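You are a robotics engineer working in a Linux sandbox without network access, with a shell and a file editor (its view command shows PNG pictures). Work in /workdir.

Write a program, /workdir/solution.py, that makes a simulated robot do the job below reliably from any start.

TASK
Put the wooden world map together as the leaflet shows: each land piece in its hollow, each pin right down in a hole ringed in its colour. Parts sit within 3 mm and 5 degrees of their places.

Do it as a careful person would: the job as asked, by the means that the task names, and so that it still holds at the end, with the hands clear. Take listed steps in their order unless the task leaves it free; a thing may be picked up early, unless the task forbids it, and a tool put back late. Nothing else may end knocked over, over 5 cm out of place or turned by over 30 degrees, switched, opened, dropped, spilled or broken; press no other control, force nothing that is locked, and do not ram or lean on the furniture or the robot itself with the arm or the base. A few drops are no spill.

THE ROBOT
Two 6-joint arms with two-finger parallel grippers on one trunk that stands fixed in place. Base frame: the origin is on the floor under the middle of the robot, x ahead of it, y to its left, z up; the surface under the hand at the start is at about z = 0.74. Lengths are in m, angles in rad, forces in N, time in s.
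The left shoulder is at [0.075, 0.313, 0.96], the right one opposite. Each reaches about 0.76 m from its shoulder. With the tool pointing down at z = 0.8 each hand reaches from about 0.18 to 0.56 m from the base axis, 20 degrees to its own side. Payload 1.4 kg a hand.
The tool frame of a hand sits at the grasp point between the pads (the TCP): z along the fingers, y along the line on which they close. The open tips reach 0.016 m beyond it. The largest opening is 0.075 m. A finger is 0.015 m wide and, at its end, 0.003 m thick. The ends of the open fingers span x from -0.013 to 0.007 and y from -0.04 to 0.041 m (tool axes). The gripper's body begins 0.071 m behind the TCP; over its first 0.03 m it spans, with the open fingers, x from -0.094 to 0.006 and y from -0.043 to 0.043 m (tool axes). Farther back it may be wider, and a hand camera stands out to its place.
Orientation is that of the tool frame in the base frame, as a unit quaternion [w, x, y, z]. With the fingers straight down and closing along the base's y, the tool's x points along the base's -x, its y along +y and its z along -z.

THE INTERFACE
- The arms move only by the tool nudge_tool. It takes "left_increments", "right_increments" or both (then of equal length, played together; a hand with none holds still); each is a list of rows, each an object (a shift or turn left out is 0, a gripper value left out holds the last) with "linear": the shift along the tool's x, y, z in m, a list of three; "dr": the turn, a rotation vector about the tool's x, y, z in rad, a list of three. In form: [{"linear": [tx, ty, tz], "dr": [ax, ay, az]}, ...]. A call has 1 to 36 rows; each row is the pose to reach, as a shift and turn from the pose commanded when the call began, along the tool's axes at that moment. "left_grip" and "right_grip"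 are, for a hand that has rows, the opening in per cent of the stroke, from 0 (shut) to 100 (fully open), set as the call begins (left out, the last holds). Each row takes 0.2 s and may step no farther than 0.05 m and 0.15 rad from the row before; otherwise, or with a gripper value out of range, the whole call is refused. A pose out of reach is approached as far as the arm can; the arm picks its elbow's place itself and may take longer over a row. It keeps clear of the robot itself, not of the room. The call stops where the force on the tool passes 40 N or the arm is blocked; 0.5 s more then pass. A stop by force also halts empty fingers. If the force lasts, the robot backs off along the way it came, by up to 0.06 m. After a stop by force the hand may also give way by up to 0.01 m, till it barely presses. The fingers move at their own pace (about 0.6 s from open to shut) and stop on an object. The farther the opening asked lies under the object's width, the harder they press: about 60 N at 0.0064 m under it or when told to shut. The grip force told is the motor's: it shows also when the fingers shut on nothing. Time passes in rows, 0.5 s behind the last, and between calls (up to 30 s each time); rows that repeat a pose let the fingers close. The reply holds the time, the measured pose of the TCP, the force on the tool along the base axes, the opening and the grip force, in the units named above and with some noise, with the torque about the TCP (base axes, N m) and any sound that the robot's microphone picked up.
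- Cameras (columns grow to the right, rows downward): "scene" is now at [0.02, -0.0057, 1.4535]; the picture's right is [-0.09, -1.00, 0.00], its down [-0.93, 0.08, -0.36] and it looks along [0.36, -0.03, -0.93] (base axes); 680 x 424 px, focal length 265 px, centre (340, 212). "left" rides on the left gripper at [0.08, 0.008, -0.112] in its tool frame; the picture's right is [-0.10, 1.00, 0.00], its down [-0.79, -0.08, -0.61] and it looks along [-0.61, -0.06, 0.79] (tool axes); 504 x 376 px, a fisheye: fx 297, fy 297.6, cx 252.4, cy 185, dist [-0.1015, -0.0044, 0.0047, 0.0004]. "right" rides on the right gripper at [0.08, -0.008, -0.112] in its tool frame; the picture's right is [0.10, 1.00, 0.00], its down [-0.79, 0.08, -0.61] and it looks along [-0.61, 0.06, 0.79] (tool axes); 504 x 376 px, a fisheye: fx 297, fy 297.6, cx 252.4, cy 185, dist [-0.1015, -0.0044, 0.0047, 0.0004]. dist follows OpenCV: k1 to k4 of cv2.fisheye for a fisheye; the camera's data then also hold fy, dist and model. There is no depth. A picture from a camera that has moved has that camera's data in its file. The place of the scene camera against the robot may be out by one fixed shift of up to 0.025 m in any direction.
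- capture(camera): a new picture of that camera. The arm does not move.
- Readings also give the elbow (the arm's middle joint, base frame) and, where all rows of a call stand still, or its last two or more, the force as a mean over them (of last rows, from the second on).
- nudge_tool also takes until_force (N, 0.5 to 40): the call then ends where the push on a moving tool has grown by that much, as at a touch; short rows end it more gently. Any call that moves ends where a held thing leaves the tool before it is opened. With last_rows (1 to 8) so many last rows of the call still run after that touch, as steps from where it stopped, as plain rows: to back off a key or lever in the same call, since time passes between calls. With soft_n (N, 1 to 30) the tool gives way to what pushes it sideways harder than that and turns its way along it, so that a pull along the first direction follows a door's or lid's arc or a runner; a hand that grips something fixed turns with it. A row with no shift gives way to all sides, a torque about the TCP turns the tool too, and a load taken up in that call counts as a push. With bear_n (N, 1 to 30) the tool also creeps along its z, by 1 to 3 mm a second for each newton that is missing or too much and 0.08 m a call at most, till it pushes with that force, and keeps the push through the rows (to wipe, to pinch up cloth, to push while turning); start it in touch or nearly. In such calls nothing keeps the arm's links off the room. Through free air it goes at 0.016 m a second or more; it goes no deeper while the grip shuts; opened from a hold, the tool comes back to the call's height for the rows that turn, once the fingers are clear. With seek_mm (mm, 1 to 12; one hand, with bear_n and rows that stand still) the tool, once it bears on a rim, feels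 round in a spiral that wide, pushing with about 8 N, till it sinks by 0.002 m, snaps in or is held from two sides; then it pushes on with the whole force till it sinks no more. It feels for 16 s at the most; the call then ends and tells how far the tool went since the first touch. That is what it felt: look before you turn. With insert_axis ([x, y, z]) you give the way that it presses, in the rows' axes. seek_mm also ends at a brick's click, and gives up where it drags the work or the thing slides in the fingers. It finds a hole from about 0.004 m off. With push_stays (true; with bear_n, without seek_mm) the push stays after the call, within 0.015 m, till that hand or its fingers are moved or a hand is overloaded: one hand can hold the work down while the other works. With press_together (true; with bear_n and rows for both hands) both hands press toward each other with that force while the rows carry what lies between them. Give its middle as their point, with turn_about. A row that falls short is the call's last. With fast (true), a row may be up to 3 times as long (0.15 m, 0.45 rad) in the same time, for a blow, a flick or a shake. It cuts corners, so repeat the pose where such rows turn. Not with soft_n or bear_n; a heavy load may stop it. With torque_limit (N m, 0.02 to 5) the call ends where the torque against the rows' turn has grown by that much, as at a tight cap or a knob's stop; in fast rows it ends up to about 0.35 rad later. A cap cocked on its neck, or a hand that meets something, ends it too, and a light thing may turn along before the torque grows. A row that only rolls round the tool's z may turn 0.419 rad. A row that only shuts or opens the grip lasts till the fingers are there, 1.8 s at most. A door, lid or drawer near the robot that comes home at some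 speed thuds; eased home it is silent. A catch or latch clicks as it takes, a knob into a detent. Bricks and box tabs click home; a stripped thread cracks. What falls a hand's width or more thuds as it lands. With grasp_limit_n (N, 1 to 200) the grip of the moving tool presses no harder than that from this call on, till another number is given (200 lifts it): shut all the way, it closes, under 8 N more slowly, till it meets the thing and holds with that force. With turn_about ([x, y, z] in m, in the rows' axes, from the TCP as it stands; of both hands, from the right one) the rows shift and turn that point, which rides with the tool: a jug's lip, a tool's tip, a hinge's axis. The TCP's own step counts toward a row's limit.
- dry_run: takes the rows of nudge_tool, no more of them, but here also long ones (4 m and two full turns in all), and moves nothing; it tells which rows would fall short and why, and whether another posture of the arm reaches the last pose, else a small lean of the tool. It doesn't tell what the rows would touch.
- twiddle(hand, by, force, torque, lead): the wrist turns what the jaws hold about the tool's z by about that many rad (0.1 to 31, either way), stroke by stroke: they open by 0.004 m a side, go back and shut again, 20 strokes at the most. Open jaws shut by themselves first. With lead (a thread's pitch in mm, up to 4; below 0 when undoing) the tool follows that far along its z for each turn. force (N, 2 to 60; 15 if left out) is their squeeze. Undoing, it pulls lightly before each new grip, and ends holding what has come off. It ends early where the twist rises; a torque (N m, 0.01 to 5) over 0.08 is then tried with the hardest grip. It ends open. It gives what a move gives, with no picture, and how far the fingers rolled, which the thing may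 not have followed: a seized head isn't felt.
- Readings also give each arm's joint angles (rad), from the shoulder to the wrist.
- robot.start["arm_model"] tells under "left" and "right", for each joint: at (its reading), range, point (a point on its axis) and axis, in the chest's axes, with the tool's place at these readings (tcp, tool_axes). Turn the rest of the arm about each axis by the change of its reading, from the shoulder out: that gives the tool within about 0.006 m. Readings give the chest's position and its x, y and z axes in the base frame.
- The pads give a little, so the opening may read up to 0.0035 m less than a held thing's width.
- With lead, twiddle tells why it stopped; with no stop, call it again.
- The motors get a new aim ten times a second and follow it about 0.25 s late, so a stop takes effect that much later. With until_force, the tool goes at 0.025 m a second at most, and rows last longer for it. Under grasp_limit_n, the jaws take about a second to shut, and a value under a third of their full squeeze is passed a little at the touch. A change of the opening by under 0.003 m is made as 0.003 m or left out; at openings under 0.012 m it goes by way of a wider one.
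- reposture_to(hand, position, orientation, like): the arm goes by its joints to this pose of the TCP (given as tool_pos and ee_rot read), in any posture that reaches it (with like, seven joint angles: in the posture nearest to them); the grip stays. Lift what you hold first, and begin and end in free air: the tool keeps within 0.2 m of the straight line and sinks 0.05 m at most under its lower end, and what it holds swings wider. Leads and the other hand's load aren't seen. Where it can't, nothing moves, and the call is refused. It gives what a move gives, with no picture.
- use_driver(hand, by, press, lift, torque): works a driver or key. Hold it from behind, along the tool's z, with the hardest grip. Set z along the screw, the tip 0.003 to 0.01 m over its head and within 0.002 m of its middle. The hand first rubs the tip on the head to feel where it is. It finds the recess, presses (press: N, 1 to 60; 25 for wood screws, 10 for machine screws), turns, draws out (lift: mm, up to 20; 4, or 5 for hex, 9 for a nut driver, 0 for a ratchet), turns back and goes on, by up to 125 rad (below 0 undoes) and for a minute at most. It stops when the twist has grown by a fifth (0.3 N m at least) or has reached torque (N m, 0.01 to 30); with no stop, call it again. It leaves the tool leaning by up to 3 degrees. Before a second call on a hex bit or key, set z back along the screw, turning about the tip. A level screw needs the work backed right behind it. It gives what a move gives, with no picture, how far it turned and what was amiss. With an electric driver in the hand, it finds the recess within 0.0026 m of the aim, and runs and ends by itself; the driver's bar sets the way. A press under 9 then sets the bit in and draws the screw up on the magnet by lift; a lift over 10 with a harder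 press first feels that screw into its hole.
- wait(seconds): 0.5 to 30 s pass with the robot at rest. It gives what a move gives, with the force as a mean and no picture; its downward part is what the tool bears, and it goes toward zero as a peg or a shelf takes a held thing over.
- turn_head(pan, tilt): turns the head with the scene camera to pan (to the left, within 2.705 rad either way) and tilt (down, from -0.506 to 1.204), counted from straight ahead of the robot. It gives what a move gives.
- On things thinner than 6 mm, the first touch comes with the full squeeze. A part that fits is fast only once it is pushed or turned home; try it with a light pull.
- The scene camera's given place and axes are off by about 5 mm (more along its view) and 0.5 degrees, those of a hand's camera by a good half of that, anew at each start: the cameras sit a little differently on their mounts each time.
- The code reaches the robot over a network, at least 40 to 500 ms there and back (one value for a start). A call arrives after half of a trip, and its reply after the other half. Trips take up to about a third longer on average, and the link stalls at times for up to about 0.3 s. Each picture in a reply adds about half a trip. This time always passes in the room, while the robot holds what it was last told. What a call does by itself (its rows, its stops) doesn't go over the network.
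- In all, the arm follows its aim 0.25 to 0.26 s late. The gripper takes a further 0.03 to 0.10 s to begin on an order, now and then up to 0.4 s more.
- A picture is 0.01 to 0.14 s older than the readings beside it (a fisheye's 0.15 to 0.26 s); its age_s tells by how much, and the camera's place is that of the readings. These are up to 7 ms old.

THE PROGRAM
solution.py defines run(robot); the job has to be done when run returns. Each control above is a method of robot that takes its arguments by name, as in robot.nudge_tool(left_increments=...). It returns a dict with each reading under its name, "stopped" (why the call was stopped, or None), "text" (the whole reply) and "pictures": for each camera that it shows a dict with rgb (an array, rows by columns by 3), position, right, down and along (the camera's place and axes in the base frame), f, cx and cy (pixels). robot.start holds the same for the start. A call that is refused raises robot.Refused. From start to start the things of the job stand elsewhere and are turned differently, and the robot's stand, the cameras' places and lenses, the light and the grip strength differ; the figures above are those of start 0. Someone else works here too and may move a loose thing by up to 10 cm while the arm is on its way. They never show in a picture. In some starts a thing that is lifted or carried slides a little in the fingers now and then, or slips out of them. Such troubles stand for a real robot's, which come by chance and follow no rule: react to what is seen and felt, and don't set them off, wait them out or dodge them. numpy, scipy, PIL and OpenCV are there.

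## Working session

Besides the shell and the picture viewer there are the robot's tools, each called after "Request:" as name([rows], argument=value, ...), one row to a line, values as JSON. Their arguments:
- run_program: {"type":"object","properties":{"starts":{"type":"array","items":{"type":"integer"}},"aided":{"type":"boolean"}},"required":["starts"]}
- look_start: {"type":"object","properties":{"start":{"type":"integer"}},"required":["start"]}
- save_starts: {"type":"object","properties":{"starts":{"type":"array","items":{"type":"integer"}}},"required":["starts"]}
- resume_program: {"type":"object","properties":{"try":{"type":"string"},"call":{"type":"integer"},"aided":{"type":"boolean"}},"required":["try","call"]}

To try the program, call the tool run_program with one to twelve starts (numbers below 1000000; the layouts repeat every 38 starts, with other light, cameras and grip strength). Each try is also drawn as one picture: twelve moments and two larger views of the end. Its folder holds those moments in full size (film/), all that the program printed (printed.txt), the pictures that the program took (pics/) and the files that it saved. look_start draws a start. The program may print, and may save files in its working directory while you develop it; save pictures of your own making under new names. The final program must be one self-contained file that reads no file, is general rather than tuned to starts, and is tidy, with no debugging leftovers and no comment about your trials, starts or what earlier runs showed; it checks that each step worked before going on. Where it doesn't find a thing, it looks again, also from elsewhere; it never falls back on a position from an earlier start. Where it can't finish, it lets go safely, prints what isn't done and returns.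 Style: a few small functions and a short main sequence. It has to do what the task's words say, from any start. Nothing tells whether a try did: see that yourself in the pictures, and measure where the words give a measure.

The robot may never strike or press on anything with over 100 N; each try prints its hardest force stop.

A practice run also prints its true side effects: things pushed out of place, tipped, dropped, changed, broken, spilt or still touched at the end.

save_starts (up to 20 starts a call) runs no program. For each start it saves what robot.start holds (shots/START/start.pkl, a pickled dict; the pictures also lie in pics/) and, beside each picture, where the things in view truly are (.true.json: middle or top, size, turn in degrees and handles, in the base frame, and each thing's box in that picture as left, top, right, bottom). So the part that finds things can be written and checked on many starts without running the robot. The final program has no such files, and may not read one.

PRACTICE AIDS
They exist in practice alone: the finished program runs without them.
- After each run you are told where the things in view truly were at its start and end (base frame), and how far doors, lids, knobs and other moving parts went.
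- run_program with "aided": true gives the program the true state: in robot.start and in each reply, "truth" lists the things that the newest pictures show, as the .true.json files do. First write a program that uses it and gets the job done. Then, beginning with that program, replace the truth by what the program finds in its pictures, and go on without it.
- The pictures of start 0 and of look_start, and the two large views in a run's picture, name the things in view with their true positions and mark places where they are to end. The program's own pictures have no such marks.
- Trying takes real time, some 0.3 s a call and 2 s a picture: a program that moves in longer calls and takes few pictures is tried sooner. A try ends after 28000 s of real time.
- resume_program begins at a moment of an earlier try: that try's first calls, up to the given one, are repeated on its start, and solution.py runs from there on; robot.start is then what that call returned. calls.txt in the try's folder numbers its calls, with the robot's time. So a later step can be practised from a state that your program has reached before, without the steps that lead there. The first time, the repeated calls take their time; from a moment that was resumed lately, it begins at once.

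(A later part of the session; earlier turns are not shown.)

```bash
cd /workdir && cat src/c_find.py src/d_arm.py src/e_plan.py
```

```text
def in_reach(pose):
    return np.hypot(pose[0, 3] - 0.06, abs(pose[1, 3]) - 0.3) < 0.78


def find_board(view, board, middle, reach, directions, tilt):
    places, colours, seen = view.flatten(middle, reach + np.array([0.16, 0.26]), TABLE + BOARD_TOP, 0.003)
    warmth = (colours[..., 0] - colours[..., 2]) / (colours.sum(-1) + 20)
    layers = [(widened(board.outline, 0.02), -1), (board.outline, 1), *((hollow, -1) for hollow in board.hollows.values())]
    spans = (5, 4, 3, 2, 2) if view.fisheye is None else (16, 12, 8, 6, 4, 3, 2, 2)
    best = 0.6, None
    for _, pose in best_matches(places, seen * np.clip((-0.07 - warmth) / 0.05, -1, 1), layers, directions, 3):
        pose, share = view.fit(board.edges, pose @ shift(z=-BOARD_TOP), [0.03] * 3 + [tilt, tilt, 0.1], spans)
        best = max(best, (share, pose), key=lambda entry: entry[0])
    if best[0] < 0.85: note('board share %.2f' % best[0])
    return best[1]


def find_leaflet(view, board):
    """The leaflet's pose, from the white strip along its foot."""
    places, colours, seen = view.flatten((0.62, 0), (0.3, 0.58), TABLE, 0.003, [board])
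    white = np.where(seen, np.clip(((colours / view.grey).min(-1) - 1.3) / 0.15, -1, 1), -1)
    layers = [(rectangle(-0.02, 0.04, 0.24), -1), (rectangle(0, 0.04, 0.213), 1)]
    score, pose = best_matches(places, white, layers, np.radians(np.arange(-45, 46, 1.5)), 1)[0]
    if score < 0.5:
        raise Setback('the leaflet is not to be seen')
    return pose


def share_out(view, slabs, hide):
    """Gives each slab its best match in a picture of the whole table, the surest first and no two on one spot."""
    matches = [(score, pose, slab) for slab in slabs for score, pose in view.matches(slab, (0.45, 0), (0.33, 0.75), TABLE, 40, hide)
               if score > 0.3 and in_reach(pose)]
    found = {}
    for _, pose, slab in sorted(matches, key=lambda match: -match[0]):
        overlaps = [inside(widened(other.outline, 0.003), apply(inv(found[other]) @ pose, slab.cloud[::5])).mean() for other in found]
        if slab not in found and max(overlaps, default=0) < 0.15:
            found[slab] = pose
    return found


def expectation(thing):
    """Where a thing is expected, how far it may be from there along and about its axes, and the search's spans."""
    far, near = (10, 8, 6, 4, 3, 2, 2), (4, 3, 2, 2)
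    if isinstance(thing, Board):
        return levelled(thing.pose), [0.004] * 3 + [0.01] * 3, far
    if isinstance(thing, Pin):
        if isinstance(thing.within, Place):
            return settled(thing), [0.0005] * 3 + [0.005] * 3 + [3], near
        if thing.within is not None:
            return thing.pose, [0.0007, 0.0007, 0.0012] + [0.005] * 3 + [3], (6,) + near
        return thing.pose, [0.004] * 3 + [0.15, 0.005, 0.005, 0.3], far
    if isinstance(thing.within, Place):
        return settled(thing), [0.0006, 0.0006, 0.0003, 0.003, 0.003, 0.01], near
    if thing.within is not None:
        return thing.pose, [0.002] * 3 + [0.02] * 3, (6,) + near
    return thing.pose, [0.005] * 3 + [0.012, 0.012, 0.05], far


def find_loose(view, part, point, heights, hide):
    """The pose of a part that lies near a point, on the table or on other things; None if it isn't to be seen."""
    around = heights[map_cells(point + at_height(filled(rectangle(-0.11, 0.11, 0.11), 0.01), 0))]
    best = 0.65, None
    for level in [TABLE] + [TABLE + BOARD_TOP + 0.003] * bool((around > TABLE + 0.015).any()):
        slant, loose = (0.008, 0.003) if level == TABLE else (0.15, 0.008)
        spread = [loose, 0.005, 0.005, 0.2, slant, 0.005, 0.3] if isinstance(part, Pin) else [0.006, 0.006, loose, slant, slant, 0.1]
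        for score, pose in view.matches(part, point[:2], 0.11, level, 6, hide):
            if score < 0.3:
                break
            pose, share = view.fit(part.edges, pose, spread, (8, 6, 4, 3, 2, 2))
            cloud = apply(pose, part.cloud)
            gap = np.percentile(cloud[:, 2] - heights[map_cells(cloud)], 6)
            if share > 0.5: note('  candidate %s level %.3f score %.2f share %.2f gap %.1f' % (part.name, level, score, share, gap * 1000), pose[:3, 3] * 1000)
            if share > best[0] + 0.1 * (level > TABLE and best[1] is not None) and abs(gap) < 0.011:
                best = share, shift(z=-gap) @ pose
    if best[1] is None or not isinstance(part, Pin):
        return best[1]
    ends = [best[1], best[1] @ shift(z=HEAD_LENGTH) @ turn('x', np.pi)]
    streaks = [view.streak(end) for end in ends]
    note('  streaks', np.array(streaks) * 100)
    return ends[np.argmax(streaks)] if np.max(streaks) > 2 * np.min(streaks) + 0.015 else None

# ---------------------------------------------------------------- the arms

JOINT_LOW = np.array([-2.4, -1.2, 0.36, -1.5, -1.5, -2.03])
JOINT_HIGH = np.array([2.4, 2.0, 3.0, 1.51, 1.5, 2.03])
STIFFNESS = np.array([80, 80, 80, 10, 10, 10])
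UPPER_ARM, FOREARM, ELBOW_SET = 0.264, np.hypot(0.245, 0.06), np.arctan2(0.06, 0.245)
HAND = FLIP @ shift(0.044, 0, 0.1663)


def forward(base, joints):
    """The tool's pose for the joints: waist, shoulder, elbow, wrist pitch, wrist side and roll."""
    waist, shoulder, elbow, pitch, side, roll = np.moveaxis(joints, -1, 0)
    return (base @ turn('z', waist) @ shift(0.02) @ turn('y', shoulder) @ shift(z=UPPER_ARM)
            @ turn('y', elbow - np.pi / 2) @ shift(0.245, 0, 0.06) @ turn('y', pitch - np.pi / 2) @ shift(z=-0.074)
            @ turn('x', side) @ turn('z', roll) @ HAND)


def backward(base, tool):
    """The joints for a pose of the tool; beyond its reach the arm is given as stretched."""
    wrist = inv(base) @ tool @ inv(HAND)
    waist = np.arctan2(wrist[..., 1, 3], wrist[..., 0, 3])
    wrist = turn('z', -waist) @ wrist
    tilt = np.arctan2(wrist[..., 0, 2], wrist[..., 2, 2])
    out, up = wrist[..., 0, 3] - 0.02 + 0.074 * np.sin(tilt), wrist[..., 2, 3] + 0.074 * np.cos(tilt)
    bend = np.arccos(np.clip((out ** 2 + up ** 2 - UPPER_ARM ** 2 - FOREARM ** 2) / (2 * UPPER_ARM * FOREARM), -1, 1))
    shoulder = np.arctan2(out, up) - np.arctan2(FOREARM * np.sin(bend), UPPER_ARM + FOREARM * np.cos(bend))
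    return np.stack([waist, shoulder, bend + ELBOW_SET, tilt + np.pi - shoulder - bend - ELBOW_SET,
                     -np.arcsin(np.clip(wrist[..., 1, 2], -1, 1)), np.arctan2(wrist[..., 1, 0], wrist[..., 1, 1])], -1)


def joint_error(joints, slack):
    """How far the true joints lie from their readings: six offsets, and four that grow with the arm's weight."""
    _, shoulder, elbow, pitch, side, _ = np.moveaxis(joints, -1, 0)
    hand = np.sin(shoulder + elbow + pitch)
    forearm = np.sin(shoulder + elbow - ELBOW_SET) + 0.4 * hand
    weight = [0 * hand, 0.8 * np.sin(shoulder) + 0.5 * forearm, forearm, hand * np.cos(side), -np.sin(side), 0 * hand]
    return slack[:6] + np.stack(weight, -1) * [0, *slack[6:10], 0]


class Arm:
    """One arm with its gripper and camera. Joints are as the motors read them; tool poses are the true ones."""

    def __init__(self, robot, name, side):
        self.robot, self.name, self.side, self.base = robot, name, side, shift(0.06, 0.3 * side, 0.96)
        self.slack = np.zeros(10)
        self.take(robot.start)
        self.aim = self.joints
        self.mount = inv(forward(self.base, self.joints)) @ View(robot.start['pictures'][name]).pose
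        self.grey = None

    def take(self, reply):
        pose = shift(*reply[self.name + '_tool_pos'])
        pose[:3, :3] = Rotation.from_quat(np.roll(reply[self.name + '_ee_rot'], -1)).as_matrix()
        self.joints, self.opening = backward(self.base, pose), reply[self.name + '_width']

    def tool_at(self, joints):
        return forward(self.base, joints + joint_error(joints, self.slack))

    def joints_for(self, tool):
        true = backward(self.base, tool)
        return true - joint_error(true - joint_error(true, self.slack), self.slack)

    @property
    def tool(self):
        return self.tool_at(self.joints)

    pose = tool

    def play(self, path, opening=None):
        """Runs through a list of joint aims, one to a row."""
        options = {} if opening is None else {self.name + '_grip': float(np.clip(100 * opening / STROKE, 0, 100))}
        path = np.clip(path, JOINT_LOW - 0.02, JOINT_HIGH + 0.02)
        while len(path):
            rows = to_twist(inv(forward(self.base, self.aim)) @ forward(self.base, path[:36]))
            count = np.argmax(np.append(norm(rows[:, 3:]) > 2.5, True))
            options[self.name + '_increments'] = [dict(linear=row[:3].tolist(), dr=row[3:].tolist()) for row in rows[:count]]
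            try:
                reply = self.robot.nudge_tool(**options)
            except self.robot.Refused as refusal:
                raise Setback('a move of the %s arm was refused: %s' % (self.name, refusal))
            self.take(reply)
            self.aim, path = path[count - 1], path[count:]
            if reply['stopped']:
                self.aim = self.joints
                raise Setback('the %s arm stopped: %s' % (self.name, reply['stopped']))

    def between(self, start, goal, step):
        """Joint aims from start to goal that move the tool by no more than a step each."""
        poses = forward(self.base, np.linspace(start, goal, 21))
        twists = to_twist(inv(poses[:-1]) @ poses[1:])
        count = int(20 * max(norm(twists[:, :3]).max() / step, norm(twists[:, 3:]).max() / 0.13)) + 1
        return np.linspace(start, goal, count + 1)[1:]

    def go(self, goals, step, opening=None):
        path = [self.aim]
        for goal in goals:
            path += [*self.between(path[-1], goal, step), goal]
        self.play(path[1:], opening)

    def follow(self, corners, step, opening=None):
        """Goes through free air, where the arm must end near its aim; if not, the robot's command differs from it."""
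        self.go(corners, step, opening)
        if norm(to_twist(inv(self.tool) @ self.tool_at(self.aim)) * [1, 1, 1, 0.2, 0.2, 0.2]) > 0.009:
            note('RESYNC', to_twist(inv(self.tool) @ self.tool_at(self.aim)) * 1000)
            self.aim = self.joints
            self.go(corners[-1:], step)

    def reach(self, tool, within):
        """Moves straight to a pose and corrects for the soft joints until the readings are near enough."""
        goal = self.joints_for(tool)
        self.go([goal], 0.012)
        for _ in range(3):
            if norm((self.tool[:3, 3] - tool[:3, 3]) * [1, 1, 0.7]) > within:
                self.play([goal + np.clip(self.aim - goal + 0.7 * (goal - self.joints), -0.025, 0.025)] * 2)

    def rise(self, height):
        self.go(self.joints_for(shift(z=height * np.array([0.2, 0.45, 1])) @ self.tool), 0.01)

    def push(self, point, way, force):
        """Pushes a point of the hand straight down a short way, aiming each soft joint as far beyond as the force needs."""
        levers = apply(self.tool_at(self.joints + 1e-4 * np.eye(6)) @ inv(self.tool), point[None])[:, 0, 2] - point[2]
        with contextlib.suppress(Setback):
            self.go([self.joints_for(shift(z=-way) @ self.tool) - force * levers / 1e-4 / STIFFNESS], 0.008)
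        note('PUSHED', (self.aim - self.joints) * 1000, REC.last[self.name + '_ft_force'])
        self.go([self.joints], 0.02)

    def grip(self, opening):
        self.play([self.aim] * 4, opening)

    def look(self):
        view = View(self.robot.capture(camera=self.name)['pictures'][self.name], self.tool @ self.mount)
        view.cover_hand(self.tool, self.opening)
        view.grey = self.grey
        return view

    def find_mount(self, rgb):
        """Learns from the fingers' outlines in a picture where the camera truly sits on the hand."""
        view = View(dict(self.robot.start['pictures'][self.name], rgb=rgb), self.mount)
        fits = [view.fit(lambda eye: finger_edges(self.opening), shift(x, y, -0.7 * x), [0.01] * 3 + [0.004] * 3, (8, 6, 4, 3, 2))
                for x, y in itertools.product((0, -0.005, 0.005), repeat=2)]
        tool, share = max(fits, key=lambda fit: fit[1])
        note('mount', self.name, share, to_twist(tool) * 1000)
        if share > 0.7:
            self.mount = inv(tool) @ self.mount


# ---------------------------------------------------------------- planning

MAP_CELL, MAP_CORNER, MAP_SHAPE = 0.002, np.array([-0.4, -1.1]), (750, 1100)
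HOVER = 0.055
LEANS = (0.0, 0.15, 0.3, 0.45, 0.6, 0.75, 0.87, -0.2)


def hand_cloud(opening):
    """Points on the hand in the tool frame, each with the gap that it should keep."""
    plate = along(np.array([[0.007, -0.071], [0.007, TIP], [-PAD_HALF, TIP - 0.001], [-0.088, -0.071]]), 0.007, 0, False)[0]
    plate = np.vstack([plate, [[0.007, TIP], [-PAD_HALF, TIP - 0.001]]])
    thickness = np.interp(-plate[:, 1], [-TIP, 0.011, 0.06], [0.003, 0.0075, 0.028])
    parts = [np.column_stack([plate[:, 0], side * (opening / 2 + out * thickness), plate[:, 1]])
             for side in (1, -1) for out in (0, 1)]
    parts.append(np.mgrid[-0.09:0.011:0.025, -0.06:0.061:0.03, -0.1:-0.07:0.028].reshape(3, -1).T)
    parts.append(np.mgrid[0.068:0.1:0.015, -0.022:0.023:0.022, -0.13:-0.097:0.016].reshape(3, -1).T)
    parts += [at_height(0.04 * circle(8)[0] - [0.044, 0], z) for z in (-0.13, -0.18, -0.24)]
    points = np.vstack(parts)
    return points, 0.035 * np.maximum(norm(points[:, ::2] - [0, TIP]) - 0.01, 0)


def height_map(things):
    heights = np.full(MAP_SHAPE, TABLE, np.float32)
    for thing in things:
        points = apply(thing.pose, thing.cloud)
        np.maximum.at(heights, map_cells(points), points[:, 2])
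    base_plate = map_cells(BASE_PLATE[::2])
    heights[slice(*base_plate[0]), slice(*base_plate[1])] = 0.9
    return cv2.dilate(heights, np.ones((3, 3)))


def map_cells(points):
    cells = np.clip(((points[..., :2] - MAP_CORNER) / MAP_CELL + 0.5).astype(int), 0, np.array(MAP_SHAPE) - 1)
    return cells[..., 0], cells[..., 1]


def clearance(heights, tools, cloud):
    points = apply(tools, cloud[0])
    return (points[..., 2] - cloud[1] - heights[map_cells(points)]).min(-1)


def posture_cost(arm, tools, spare=0.04):
    """Small for easy postures, infinite for those that leave a joint less than the given angle to spare."""
    joints = arm.joints_for(tools)
    room = np.minimum(joints - JOINT_LOW, JOINT_HIGH - joints)
    cost = 0.1 * abs(joints[..., 5]) + 0.2 * abs(joints[..., 4]) + 2 * np.maximum(0.25 - room, 0).sum(-1)
    return np.where(room.min(-1) > spare, cost, np.inf)


def hold_from_above(point, direction, lean, bite):
    """The tool's pose with its pads centred on a point of a part's top and reaching down past it by the bite."""
    attitude = pointing_down(direction, lean)
    pad = filled(np.array([[PAD_HALF, TIP], [-PAD_HALF, TIP], [-0.025, -0.004], [PAD_HALF, -0.004]]), 0.001)
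    pad = apply(attitude, np.insert(pad, 1, 0, axis=1))
    top = pad[:, 2].min() + bite
    return shift(*(point - [*pad[pad[:, 2] < top, :2].mean(0), top])) @ attitude


def pinches(outline):
    """For each direction, where the outline has two facing sides to take it by: place, direction, width and cost."""
    border, middle = along(outline, 0.0005, 0)[0], filled(outline).mean(0)
    for direction in np.radians(np.arange(0, 360, 6)):
        axes = turn('z', direction)[:2, :2]
        x, y = ((border - middle) @ axes).T
        found = []
        for offset in np.arange(-0.016, 0.0161, 0.002):
            strips = [y[abs(x - offset - s) < 0.003] for s in (-0.0055, 0, 0.0055)]
            if all(len(strip) for strip in strips):
                high, low = np.array([[strip.max(), strip.min()] for strip in strips]).T
                slopes = np.array([high[2] - high[0], low[2] - low[0]]) / 0.011
                cost = abs(slopes).max() + 0.5 * abs(slopes[0] - slopes[1]) + 15 * abs(offset)
                cost += 50 * (np.ptp(high) + np.ptp(low))
                found.append((cost, high.max() - low.min(), offset, (high.max() + low.min()) / 2))
        cost, width, *place = min([entry for entry in found if entry[1] < 0.062], default=(np.inf, 0))
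        if cost < 1.4:
            yield middle + axes @ place, direction, width, cost


def ways_to_hold(part):
    """The tool's poses in the part's frame, the widths between the pads, and what speaks against each."""
    if isinstance(part, Pin):
        top = np.array([0, 0, HEAD_LENGTH])
        holds = [(hold_from_above(top, 0, lean, 0.011), 2 * abs(lean)) for lean in LEANS if lean < 0.7]
        for lean in np.radians([-90, -75, -60, -50, -45, -40, 40, 45, 50, 75, 90]):
            bite = (0.0046 - PAD_HALF * np.cos(lean)) / abs(np.sin(lean))
            holds.append((shift(z=0.0085) @ pointing_down(0, lean) @ shift(z=bite - TIP), 1 + 1.2 * np.cos(lean)))
        holds = [(pose, 2 * HEAD_RADIUS, cost) for pose, cost in holds]
        lying = shift(z=(HEAD_LENGTH - SHAFT_LENGTH) / 2) @ turn('y', np.pi / 2)
        holds += [(lying @ turn('z', direction) @ hold_from_above(np.array([aside, 0, HEAD_RADIUS]), 0, lean, 0.0106),
                   HEAD_LENGTH + SHAFT_LENGTH, 2 - 100 * aside + 2 * abs(lean))
                  for direction in (np.pi / 2, -np.pi / 2) for aside in (0, -0.003, -0.005) for lean in LEANS]
    elif part.knob is not None:
        top = np.array([*part.knob, part.thick + KNOB_HEIGHT])
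        upright = [(hold_from_above(top, 0, lean, 0.013), lean) for lean in LEANS]
        holds = [(shift(*part.knob) @ turn('z', direction) @ shift(*-part.knob) @ pose, 2 * KNOB_RADIUS, 2 * abs(lean))
                 for direction in np.radians(np.arange(0, 360, 10)) for pose, lean in upright]
    else:
        upright = [(hold_from_above(np.array([0, 0, part.thick]), 0, lean, 0.0075), lean) for lean in LEANS]
        holds = [(shift(*place) @ turn('z', direction) @ pose, width, cost + 2 * abs(lean))
                 for place, direction, width, cost in pinches(part.outline) for pose, lean in upright]
    return [np.array(column) for column in zip(*holds)]


def alike_poses(part, pose):
    """The poses that are as good as the given one: a pin may be turned about its axis."""
    if not isinstance(part, Pin):
        return pose[None]
    if pose[2, 2] > 0.7:
        return pose @ turn('z', np.radians(np.arange(0, 360, 10)))
    return pose @ turn('z', np.arctan2(pose[2, 1], pose[2, 0]) + np.array([0, np.pi]))


def open_width(width):
    return np.minimum(width + 0.013, STROKE)


def grasp_costs(arm, heights, part, pose, holds, leeway=0.0):
    """For each hold, the cheapest tool pose at a place that is in reach and clear, and its cost."""
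    tools = alike_poses(part, pose) @ holds[0][:, None]
    costs = np.maximum(*(posture_cost(arm, shift(z=z) @ tools, 0.04 - 14 * leeway) for z in (0, HOVER)))
    openings = np.ceil(open_width(holds[1]) / 0.002) * 0.002
    for opening in np.unique(openings):
        chosen = np.isfinite(costs) & (openings == opening)[:, None]
        gaps = clearance(heights, tools[chosen], hand_cloud(opening))
        costs[chosen] += np.where(gaps > -leeway, 0, np.inf)
    best = np.arange(len(costs)), costs.argmin(1)
    return tools[best], costs[best]


def first_leg(arms, heights, part, goal, stops):
    """Plans the part's way to its goal, if need be by way of stops where it is put down and taken anew.

    Gives the arm, the tool's pose for the grasp, the width held and the place to go to.
    """
    holds = part.holds
    own = np.tile(holds[2], len(arms))

    def costs_at(pose):
        return [np.concatenate(x) for x in zip(*(grasp_costs(arm, heights, part, pose, holds) for arm in arms))]

    tools, start = costs_at(part.pose)
    places, costs, onward = [goal], costs_at(goal.pose)[1][None], np.zeros(1)
    if (start + own + costs).min() > 1.8 and np.isfinite(start).any():
        places += stops()
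        costs = np.array([costs[0], *(costs_at(place.pose)[1] for place in places[1:])])
        onward = np.append(0, np.full(len(costs) - 1, np.inf))
        for _ in range(3):
            onward[1:] = 1.2 + (costs[1:] + own + (costs + onward[:, None]).min(0)).min(1)
    total = start + own + costs + onward[:, None]
    if not np.isfinite(total).any():
        raise Setback('no way to take the %s to its place' % part.name)
    stop, k = np.unravel_index(total.argmin(), total.shape)
    note('plan', part.name, arms[k // len(holds[0])].name, 'to', places[stop].name, places[stop].pose[:2, 3], 'cost %.2f' % total.min(), 'hold', k % len(holds[0]), 'lean %.2f' % np.arccos(min(1, -tools[k][2, 2])))
    return arms[k // len(holds[0])], tools[k], holds[1][k % len(holds[0])], places[stop]


def free_path(arm, heights, goal, cloud, margin):
    """Joint poses that lead to the goal, raised and drawn in only as far as obstacles ask for it."""
    ends = np.array([arm.tool_at(arm.aim), goal])
    inward = arm.base[:2, 3] - ends[:, :2, 3]
    inward /= norm(inward)[:, None]
    wanted = min(margin, *clearance(heights, ends, cloud)) - 0.002
    best = -np.inf, None
    for rise, draw in sorted(itertools.product((0, 0.015, 0.03, 0.06, 0.1, 0.16), (0, 0.05, 0.1, 0.16, -0.06)),
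                             key=lambda way: way[0] + 1.5 * abs(way[1])):
        lift = np.maximum(ends[:, 2, 3].min() + rise - ends[:, 2, 3], 0)
        corners = np.clip(arm.joints_for(shift(*(draw * inward).T, lift) @ ends), JOINT_LOW, JOINT_HIGH)
        corners = [arm.aim, *corners, arm.joints_for(goal)]
        path = np.vstack([arm.between(a, b, 0.008) for a, b in zip(corners, corners[1:])])
        gap = clearance(heights, arm.tool_at(path), cloud).min()
        if gap > best[0]:
            best = gap, corners[1:]
        if gap > wanted:
            break
    return best[1] if best[0] > min(wanted, 0) else None


def viewpoints(arm, heights, targets, distances, swings, leans, margin):
    """Tool poses from which the hand's camera sees a target just ahead of the fingers, the easiest first."""
    poses = []
    for target, distance, swing, lean in itertools.product(targets, distances, swings, leans):
        attitude = pointing_down(np.arctan2(*(target[1::-1] - arm.base[1::-1, 3])) + swing, lean)
        poses.append(shift(*target) @ attitude @ shift(*(distance * np.array([0.37, 0, -0.93]) - arm.mount[:3, 3])))
    poses = np.array(poses)
    costs = posture_cost(arm, poses) + np.arccos(np.clip(-poses[:, 2, 2], -1, 1))
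    costs[clearance(heights, poses, hand_cloud(STROKE)) < margin] = np.inf
    return poses[np.argsort(costs)[:np.isfinite(costs).sum()]]
```

```bash
cd /workdir && cat src/f_work.py src/g_job.py
```

```text
# ---------------------------------------------------------------- the workplace

class Workplace:
    """The two arms, and what is known of the things on the table."""

    def __init__(self, robot):
        self.robot = robot
        self.arms = [Arm(robot, 'left', 1), Arm(robot, 'right', -1)]
        self.board, self.holder, self.leaflet = Board(), Slab('pin holder', **HOLDER), Leaflet()
        self.pieces = self.board.pieces
        self.holes = [hole for piece in self.pieces for hole in piece.holes]
        self.pins = [Pin(hole.colour) for hole in self.holes]
        self.unparked, self.head_error, self.head_doubt, self.not_table = list(self.arms), np.eye(4), 0.0, None
        for part in self.pieces + self.pins:
            part.holds = ways_to_hold(part)

    def things(self, but=False):
        """Everything whose pose is known, but for a thing and what is in it."""
        things = [self.board, self.leaflet, self.holder, *self.pieces, *self.pins]
        return [thing for thing in things if thing.pose is not None and not thing.is_in(but)]

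    def part_in(self, place):
        return next((part for part in self.pieces + self.pins if part.within is place), None)

    def found_loose(self, thing, pose):
        """Notes where a thing lies. The holder looks the same either way round, so it is taken to have turned least."""
        turned_round = thing is self.holder and thing.pose is not None and pose[:2, 0] @ thing.pose[:2, 0] < 0
        thing.put(pose @ turn('z', np.pi * turned_round))

    def free_spots(self, part, toward):
        """Spots of bare table with room for a part, first those on its way toward a point."""
        taken = np.vstack([self.not_table, *(apply(thing.pose, thing.cloud[::7])[:, :2] for thing in self.things(but=part))])
        spots = np.mgrid[0.22:0.62:0.02, -0.6:0.61:0.02].reshape(2, -1).T
        spots = spots[KDTree(taken).query(spots)[0] > norm(part.cloud).max() + 0.025]
        return spots[np.argsort(norm(spots - part.pose[:2, 3]) + 1.5 * norm(spots - toward[:2]))]

    def stops(self, part, toward):
        """Places where a part can wait on its way: spots of bare table and, for a pin, free holes of the holder."""
        chosen = []
        for spot in self.free_spots(part, toward):
            if len(chosen) < 20 and all(norm(spot - other) > 0.055 for other in chosen):
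                chosen.append(spot)
        places = [Place('spot on the table', shift(*spot, TABLE + part.thick) @ turn('z', direction) @ part.under_top)
                  for spot in chosen for direction in np.radians(np.arange(0, 360, 45))]
        holes = self.holder.holes if isinstance(part, Pin) and self.holder.pose is not None else []
        return places + [hole for hole in holes if self.part_in(hole) is None]

    # ------------------------------------------------------------ moving about

    def travel(self, arm, goal, opening=None, margin=0.012):
        """Takes an arm to a pose clear of everything, with the other arm out of the way."""
        self.park(but=arm)
        self.unparked = [arm]
        points, gaps = hand_cloud(max(arm.opening, opening or 0))
        load = self.part_in(arm)
        if load is not None:
            extra = apply(load.offset, load.cloud[::5])
            points, gaps = np.vstack([points, extra]), np.append(gaps, np.zeros(len(extra)))
        corners = free_path(arm, height_map(self.things(but=arm)), goal, (points, gaps), margin)
        if corners is None:
            raise Setback('no free way for the %s arm' % arm.name)
        arm.follow(corners, 0.035 if load is None else 0.025, opening)

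    def park(self, but=None):
        for arm in [arm for arm in self.unparked if arm is not but]:
            others, self.unparked = [other for other in self.unparked if other is not arm], []
            try:
                self.travel(arm, arm.tool_at(np.array([1.7 * arm.side, -0.15, 1.9, 1.3, 0, 0])), margin=0.04)
            except Setback:
                self.unparked = others + [arm]
                raise
            self.unparked = others

    def views_of(self, point):
        """Pictures of a point from a hand's camera, each from another side."""
        arms = [arm for arm in self.arms if self.part_in(arm)] or self.arms
        arm = min(arms, key=lambda arm: norm(arm.base[:2, 3] - point[:2]))
        load = self.part_in(arm)
        for swings in ((0,), (0.6, 1.2), (-0.6, -1.2)):
            poses = viewpoints(arm, height_map(self.things(but=arm)), [point], (0.22, 0.26, 0.3), swings, LEANS, 0.04)
            if len(poses):
                self.travel(arm, poses[0], None if load else STROKE, margin=0.03)
                yield arm.look()

    # ------------------------------------------------------------ getting the bearings

    def survey(self, pan=0.0):
        """Finds the board, the leaflet and the loose wooden parts roughly, in a picture from the head."""
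        self.park()
        self.robot.turn_head(pan=pan, tilt=1.1)
        view = View(self.robot.capture(camera='scene')['pictures']['scene'])
        view.pose, view.grey = self.head_error @ view.pose, view.table_grey()
        seen = find_board(view, self.board, (0.4, 0), 0.3, np.radians(np.arange(0, 360, 4)), 0.01)
        if seen is None:
            raise Setback('the board is not to be seen')
        if self.board.pose is None or norm(apply(seen, self.board.cloud) - apply(self.board.pose, self.board.cloud)).max() > self.head_doubt:
            self.board.put(levelled(seen))
        correction = self.board.pose @ inv(seen)
        view.pose, self.head_error, self.head_doubt = correction @ view.pose, correction @ self.head_error, 0.015
        self.leaflet.put(find_leaflet(view, self.board))
        plate = Thing('base plate', np.eye(4))
        plate.cloud = at_height(filled(BASE_PLATE, 0.003), 0.86)
        loose = [slab for slab in [*self.pieces, self.holder] if slab.within is None]
        for slab, pose in share_out(view, loose, [plate, self.board, self.leaflet]).items():
            self.found_loose(slab, pose)
        places, colours, _ = view.flatten((0.4, 0), (0.35, 0.8), TABLE, 0.01)
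        grey = (norm(view.tints(colours)) < 0.1) & (abs(np.log(colours / view.grey + 0.01).mean(-1) + 0.2) < 0.5)
        covered = view.sample(cv2.dilate(view.hidden_by(self.things()), np.ones((5, 5))), view.project(places)) > 0
        self.not_table = places[~grey & ~covered][:, :2]
        note('survey', [(t.name[:5], t.pose[:2, 3].round(3).tolist()) for t in self.things()])
        return view

    def calibrate(self):
        """Looks at the board from many postures, to learn its place and how far each arm is off its readings."""
        sightings = []
        for arm in self.arms:
            targets = apply(self.board.pose, np.array([[east, 0, BOARD_TOP] for east in (-0.13, 0, 0.13)]))
            poses = viewpoints(arm, height_map(self.things()), targets, (0.3, 0.23), (0, -0.7, 0.7, -1.4, 1.4),
                               (0.1, -0.15, 0.5), 0.045)
            joints, pictures, greys, visited = arm.joints_for(poses), [], [], [0]
            while len(visited) < 8:
                visited.append(norm((joints[:, None] - joints[visited]) * [1.5, 1.5, 1.5, 1.5, 1.5, 0.6]).min(1).argmax())
            for k in visited[:1] + sorted(visited[1:], key=lambda k: joints[k, 5]):
                self.travel(arm, poses[k], STROKE, margin=0.04)
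                view = arm.look()
                pictures.append(view.rgb)
                greys.append(view.table_grey(self.things()))
                seen = find_board(view, self.board, self.board.pose[:2, 3], 0.07,
                                  heading(self.board.pose) + np.radians(np.arange(-9, 10, 3)), 0.08)
                if seen is not None:
                    sightings.append((arm, arm.joints, inv(view.pose) @ seen))
                    self.explain(sightings)
            arm.find_mount(np.mean(pictures, 0))
            arm.grey = np.exp(np.log(greys).mean(0))
        self.head_doubt = 0.05
        enough = all(sum(sighting[0] is arm for sighting in sightings) >= 5 for arm in self.arms)
        if not enough or self.explain(sightings) > 3:
            raise Setback("the pictures of the board don't agree")

    def explain(self, sightings):
        """Fits the board's place and the arms' slack to the sightings; gives how much is left unexplained."""
        spread = np.tile([0.05] * 6 + [0.015] * 4, 2)
        start = np.concatenate([self.board.pose[:2, 3], [heading(self.board.pose)], *(arm.slack for arm in self.arms)])
        groups = [(arm, *map(np.array, zip(*(sighting[1:] for sighting in sightings if sighting[0] is arm))))
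                  for arm in self.arms if any(sighting[0] is arm for sighting in sightings)]

        def misses(values):
            self.board.put(shift(*values[:2], TABLE) @ turn('z', values[2]))
            self.arms[0].slack, self.arms[1].slack = np.split(values[3:], 2)
            ahead = shift(0, -0.05, 0.2)
            off = [to_twist(inv(ahead) @ seen @ inv(self.board.pose) @ arm.tool_at(joints) @ arm.mount @ ahead)
                   for arm, joints, seen in groups]
            return np.append(np.vstack(off) / ([0.001] * 3 + [0.005] * 3), values[3:] / spread)

        left = misses(least_squares(misses, start, loss='soft_l1', x_scale=0.01).x)
        if len(sightings) > 14: note('explain', np.sqrt(np.mean(left[:-len(spread)] ** 2)))
        return np.sqrt(np.mean(left[:-len(spread)] ** 2))

    # ------------------------------------------------------------ finding things with a hand's camera

    def refresh(self, view, thing, spread=None):
        """Corrects the pose of a thing, and first of what it is in, by a picture; tells whether it was there."""
        if not isinstance(thing, Thing):
            return True
        if not self.refresh(view, thing.within):
            return False
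        if isinstance(thing, Place):
            return True
        pose, usual, spans = expectation(thing)
        hide = [] if isinstance(thing, Pin) else [
            part for part in self.things() if part is not thing and (isinstance(part, Pin) or part.within in self.arms)]
        pose, share = view.fit(thing.edges, pose, spread or usual, spans, hide,
                               foot=thing.within is None or isinstance(thing, Pin) and thing.within in self.arms)
        note('  refresh %s %.2f' % (thing.name, share), to_twist(inv(thing.pose) @ pose) * 1000)
        if share < 0.55 or isinstance(thing, Pin) and not view.shows_colour(thing, pose):
            return False
        thing.put(pose, thing.within)
        return True

    def check(self, view, part):
        """Measures how a part sits in the place that it was put in; tells whether it is in there."""
        place, offset = part.within, part.offset
        if isinstance(part, Pin):
            heights, spread = (0, 0.006), [0.0003, 0.0003, 0.004, 0.005, 0.005, 0.005, 0.5]
        else:
            heights, spread = (0,), [0.002, 0.002, 0.003, 0.03, 0.03, 0.03]
        for height in heights:
            part.offset = levelled(offset, height)
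            if self.refresh(view, part, spread):
                off = misfit(part, place.pose).mean(0)
                note('CHECK', part.name, off * 1000, to_twist(part.offset)[3:] * 1000, truth(part))
                if norm(off[:2]) < 0.0025 and (sits_in(part, place) or isinstance(part, Pin)):
                    part.put(settled(part), place)
                    return True
        return False

    def recognise(self, view, thing, point):
        """Searches a picture round a point for a thing, wherever and however it may lie there."""
        if thing is self.board:
            seen = find_board(view, thing, point[:2], 0.13, heading(thing.pose) + np.radians(np.arange(-45, 46, 3)), 0.02)
            if seen is not None:
                thing.put(seen)
            return seen is not None
        if isinstance(thing, Pin) and self.holder.pose is not None and norm(self.holder.pose[:2, 3] - point[:2]) < 0.08:
            if self.recognise(view, self.holder, point) and thing.within in self.holder.holes:
                return True
        others = [other for other in self.things(but=thing) if other is not self.leaflet]
        hide = [other for other in [*self.pins, *self.holes] if other.pose is not None and other is not thing]
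        pose = find_loose(view, thing, point, height_map(others), hide if isinstance(thing, Pin) else ())
        if pose is None:
            return False
        self.found_loose(thing, pose)
        if thing is self.holder:
            self.count_pins(view)
        return True

    def count_pins(self, view):
        """Notes which pin stands in which hole of the holder."""
        for hole in self.holder.holes:
            known = self.part_in(hole)
            if view.sample(view.blind, view.project(apply(hole.pose, self.pins[0].cloud))[None]).mean() > 0.3:
                continue
            if known is not None and not view.shows_colour(known, hole.pose):
                known.put(None)
            for pin in self.pins:
                if pin.pose is None and self.part_in(hole) is None and view.shows_colour(pin, hole.pose):
                    pin.put(hole.pose, hole)
        note('pins', [self.part_in(hole) and self.part_in(hole).colour for hole in self.holder.holes])

    def places_to_look(self, thing):
        """Where a thing was last, then where the head sees it, then all over the table; and how many looks each gets."""
        last = None if thing.pose is None else thing.pose[:3, 3]
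        if last is not None:
            yield last, 2
        if isinstance(thing, Pin):
            thing.put(None)
        for pan in (0, 0.5, -0.5):
            view = self.survey(pan)
            if isinstance(thing, Pin):
                found = view.matches(thing, (0.45, 0), (0.3, 0.7), TABLE, 8, self.things(but=thing))
                points = [pose[:3, 3] for score, pose in found if score > 0.1 and in_reach(pose)][:2]
                yield from ((point, 2) for point in points + [self.holder.pose[:3, 3]] * (self.holder.pose is not None))
            elif thing.pose is not None:
                yield thing.pose[:3, 3], 2
        sweep = at_height(np.mgrid[0.24:0.65:0.19, -0.63:0.64:0.18].reshape(2, -1).T, TABLE)
        for point in sweep if last is None else sorted(sweep, key=lambda point: norm(point - last)):
            yield point, 1

    def locate(self, thing):
        """Finds a thing with a hand's camera; tells whether it did."""
        if isinstance(thing.within, Place):
            for _ in range(2):
                if any(self.refresh(view, thing) for view in itertools.islice(self.views_of(thing.pose[:3, 3]), 1)):
                    return True
                self.locate(self.board if thing.is_in(self.board) else thing.within.within)
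                if thing.pose is None:
                    break
            thing.put(thing.pose)
        for point, looks in self.places_to_look(thing):
            if any(self.recognise(view, thing, point) for view in itertools.islice(self.views_of(point), looks)):
                return True
        thing.put(None)
        return False


# ---------------------------------------------------------------- handling the parts

def approach(work, arm, part, hold, height, spread=None):
    """Looks at a part and brings the open fingers to a height above their hold on it."""
    before = part.pose
    if not work.refresh(arm.look(), part, spread) or norm(misfit(part, before)[:, :2]).max() > 0.02:
        raise Setback('the %s is no longer where it was' % part.name)
    tool, within = shift(z=height) @ part.pose @ hold, 0.0013 + 0.15 * abs(height)
    arm.reach(tool, within if height >= 0 else np.inf)
    note('at', to_twist(inv(tool) @ arm.tool) * 1000, force(arm))
    if height >= 0 and norm(arm.tool[:3, 3] - tool[:3, 3]) > within + 0.003:
        raise Setback("the fingers can't get down to the %s" % part.name)


def grasp(work, arm, part, tool, width):
    """Shuts the fingers on a part, guided by the hand's camera. Beside a lying pin they first feel for the ground."""
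    hold, spread = inv(part.pose) @ tool, None
    work.travel(arm, shift(z=HOVER) @ tool, open_width(width))
    approach(work, arm, part, hold, 0.022)
    if isinstance(part, Pin) and part.within is None:
        approach(work, arm, part, hold, -0.012)
        arm.play([arm.joints] * 2)
        part.put(shift(z=(arm.tool - part.pose @ hold)[2, 3] + 0.0014) @ part.pose)
        spread = [0.0001, 0.004, 0.004, 0.15, 0.005, 0.005, 3]
    approach(work, arm, part, hold, 0, spread)
    arm.grip(0)
    note('width %.1f %.1f' % (width * 1000, arm.opening * 1000))
    if not -0.005 < arm.opening - width < 0.003:
        arm.grip(open_width(width))
        raise Setback('the fingers missed the %s' % part.name)
    work.refresh(arm.look(), part, spread)


def pose_for(work, arm, part, place):
    """The part's pose in a place, relative to that, which suits the way it is held."""
    holds, heights = (inv(part.offset)[None], np.array([arm.opening])), height_map(work.things(but=arm))
    for leeway in (0, 0.002, 0.004):
        tools, costs = grasp_costs(arm, heights, part, place.pose, holds, leeway)
        if np.isfinite(costs[0]):
            return inv(place.pose) @ tools[0] @ part.offset
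    raise Setback("the %s can't be put into the %s as it is held" % (part.name, place.name))


def compare(work, arm, part, place):
    """Measures the held part and its place in one picture; tells whether the place is still there."""
    view = arm.look()
    if arm.opening < 0.005 or not (work.refresh(view, part) or work.refresh(view, part, [0.006] * 3 + [0.2] * 3 + [0.3])):
        raise Setback('the %s is not to be seen in the fingers' % part.name)
    return work.refresh(view, place)


def hover(work, arm, part, place):
    """Brings the held part over its place; gives the pose that it is to have in there."""
    for _ in range(3):
        seat = pose_for(work, arm, part, place)
        work.travel(arm, shift(z=place.depth + 0.02) @ place.pose @ seat @ inv(part.offset))
        if compare(work, arm, part, place):
            return seat
        if not work.locate(place.within):
            break
    raise Setback('the %s is not to be seen' % place.name)


def lower(arm, part, target, heights):
    arm.go(arm.joints_for(shift(z=heights) @ target @ inv(part.offset)), 0.004)


def measure(work, arm, part, place, seat):
    """How far the held part is from its seat, along the base's axes."""
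    if not compare(work, arm, part, place):
        raise Setback('the %s is no longer where it was' % place.name)
    note('INSERT', part.name, misfit(part, place.pose @ seat).mean(0) * 1000, to_twist(inv(place.pose @ seat) @ part.pose)[3:] * 1000, force(arm), truth(part))
    return misfit(part, place.pose @ seat).mean(0)


def insert(work, arm, part, place, seat):
    """Lowers the held part into its place. After a landing on the rim it is lifted and aimed anew."""
    target = place.pose @ seat
    for attempt in range(14):
        aside = 0.1 * place.depth * np.sqrt(max(attempt - 3, 0)) * circle(13)[0][5 * attempt % 13]
        heights = (place.depth + 0.008, place.depth - 0.001, -0.008) if attempt else (place.depth + 0.003,)
        lower(arm, part, shift(*aside) @ target, heights)
        off = measure(work, arm, part, place, seat)
        if attempt and off[2] < place.depth - 0.0012:
            if place.colour is None:
                return
            arm.push(part.pose[:3, 3], off[2], PIN_PUSH)
            if measure(work, arm, part, place, seat)[2] < 0.75 * place.depth:
                return
        target = shift(*0.8 * (aside - off[:2])) @ target @ turn('z', -0.8 * heading(inv(place.pose @ seat) @ part.pose))
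    raise Setback("the %s doesn't go into the %s" % (part.name, place.name))


def let_go(arm, part, place=None):
    arm.play([arm.joints] * 2)
    part.put(part.pose, place)
    arm.grip(open_width(arm.opening))
    arm.rise(HOVER)


def move(work, part, goal):
    """Takes a part one leg toward its goal, or pushes it home if it stands proud in there."""
    arm, tool, width, place = first_leg(work.arms, height_map(work.things(but=part)), part, goal,
                                        lambda: work.stops(part, goal.pose[:3, 3]))
    grasp(work, arm, part, tool, width)
    if part.within is place:
        arm.push(part.pose[:3, 3], part.offset[2, 3], 1.15 * PIN_PUSH)
    else:
        part.put(part.pose, arm)
        arm.rise(0.04)
        seat = hover(work, arm, part, place)
        if not place.depth:
            lower(arm, part, place.pose @ seat, (0.006, -0.012))
            return let_go(arm, part)
        insert(work, arm, part, place, seat)
    let_go(arm, part, place)
    if not any(work.check(view, part) for view in itertools.chain([arm.look()], work.views_of(place.pose[:3, 3]))):
        part.put(part.pose)
        raise Setback("the %s doesn't sit right in the %s" % (part.name, place.name))


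def put_aside(work, arm, part):
    """Sets a part down, as it is held, on the nearest free spot of the table."""
    spots = work.free_spots(part, part.pose[:3, 3])
    tools = shift(*(spots - part.pose[:2, 3]).T, TABLE - apply(part.pose, part.cloud)[:, 2].min()) @ arm.tool
    gaps = clearance(height_map(work.things(but=arm)), tools, hand_cloud(open_width(arm.opening)))
    tools = tools[np.isfinite(posture_cost(arm, tools)) & (gaps > -0.006)]
    if not len(tools):
        raise Setback('there is no room to put the %s down' % part.name)
    work.travel(arm, shift(z=0.04) @ tools[0])
    arm.go([arm.joints_for(shift(z=-0.01) @ tools[0])], 0.005)
    let_go(arm, part)


def free_hands(work):
    """After a setback: lifts the hands clear, and puts down what they still hold."""
    for arm in list(work.unparked):
        arm.rise(max(TABLE + 0.1 - arm.tool[2, 3], 0))
        part = work.part_in(arm)
        if part is not None and arm.opening > 0.005:
            put_aside(work, arm, part)
        elif part is not None:
            part.put(levelled(part.pose, TABLE + part.thick) @ part.under_top)


def bring(work, part, goal):
    """Takes a part to its goal. After a setback it is looked for and taken up anew."""
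    troubled = False
    for _ in range(8):
        try:
            if troubled or any(work.part_in(arm) for arm in work.arms):
                free_hands(work)
            if (troubled or part.within is None) and not work.locate(part):
                return
            if not sits_in(part, goal):
                move(work, part, goal)
            if sits_in(part, goal):
                return
            troubled = False
        except Setback as setback:
            note('SETBACK', setback)
            troubled = True


# ---------------------------------------------------------------- the job

def get_bearings(work):
    for pan in (0, 0.3, -0.3):
        try:
            work.survey(pan)
            work.calibrate()
            work.survey()
            work.locate(work.holder)
            for pin in work.pins:
                if pin.pose is None:
                    work.locate(pin)
            return True
        except Setback as setback:
            print('Looking again:', setback)
    return False


def place_pieces(work):
    for piece in work.pieces:
        if piece.within is not piece.hollow:
            bring(work, piece, piece.hollow)


def place_pins(work):
    """Fills the holes farthest from the holder first, while no pins stand in the way of the leaning hand."""
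    holes = [hole for hole in work.holes if hole.is_in(work.board)]
    source = work.board if work.holder.pose is None else work.holder
    done = []
    for hole in sorted(holes, key=lambda hole: -norm(hole.pose[:2, 3] - source.pose[:2, 3])):
        pins = [pin for pin in work.pins if pin.colour == hole.colour and pin.within not in done]
        pin = min(pins, key=lambda pin: (pin.within is not hole, pin.within in work.holes, pin.pose is None))
        if work.part_in(hole) in (None, pin) and not sits_in(pin, hole):
            bring(work, pin, hole)
        done.append(hole)


def inspect(work):
    """Looks at every piece and its pins once more; what doesn't sit right counts as loose again."""
    for piece in work.pieces:
        if piece.within is piece.hollow:
            parts = [piece] + [pin for pin in work.pins if pin.is_in(piece)]
            for view in work.views_of(piece.pose[:3, 3]):
                parts = [part for part in parts if not work.check(view, part)]
                if not parts:
                    break
            for part in parts:
                part.put(part.pose)


def undone(work):
    loose = [piece.name for piece in work.pieces if piece.within is not piece.hollow]
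    return loose + ['the %s pin of %s' % (hole.colour, hole.within.name) for hole in work.holes
                    if not any(sits_in(pin, hole) for pin in work.pins)]


def run(robot):
    work = Workplace(robot)
    if get_bearings(work):
        for _ in range(3):
            place_pieces(work)
            place_pins(work)
            inspect(work)
            if not undone(work):
                break
    work.park()
    print('Not done: ' + ', '.join(undone(work)) if undone(work) else 'The map is complete.')
```

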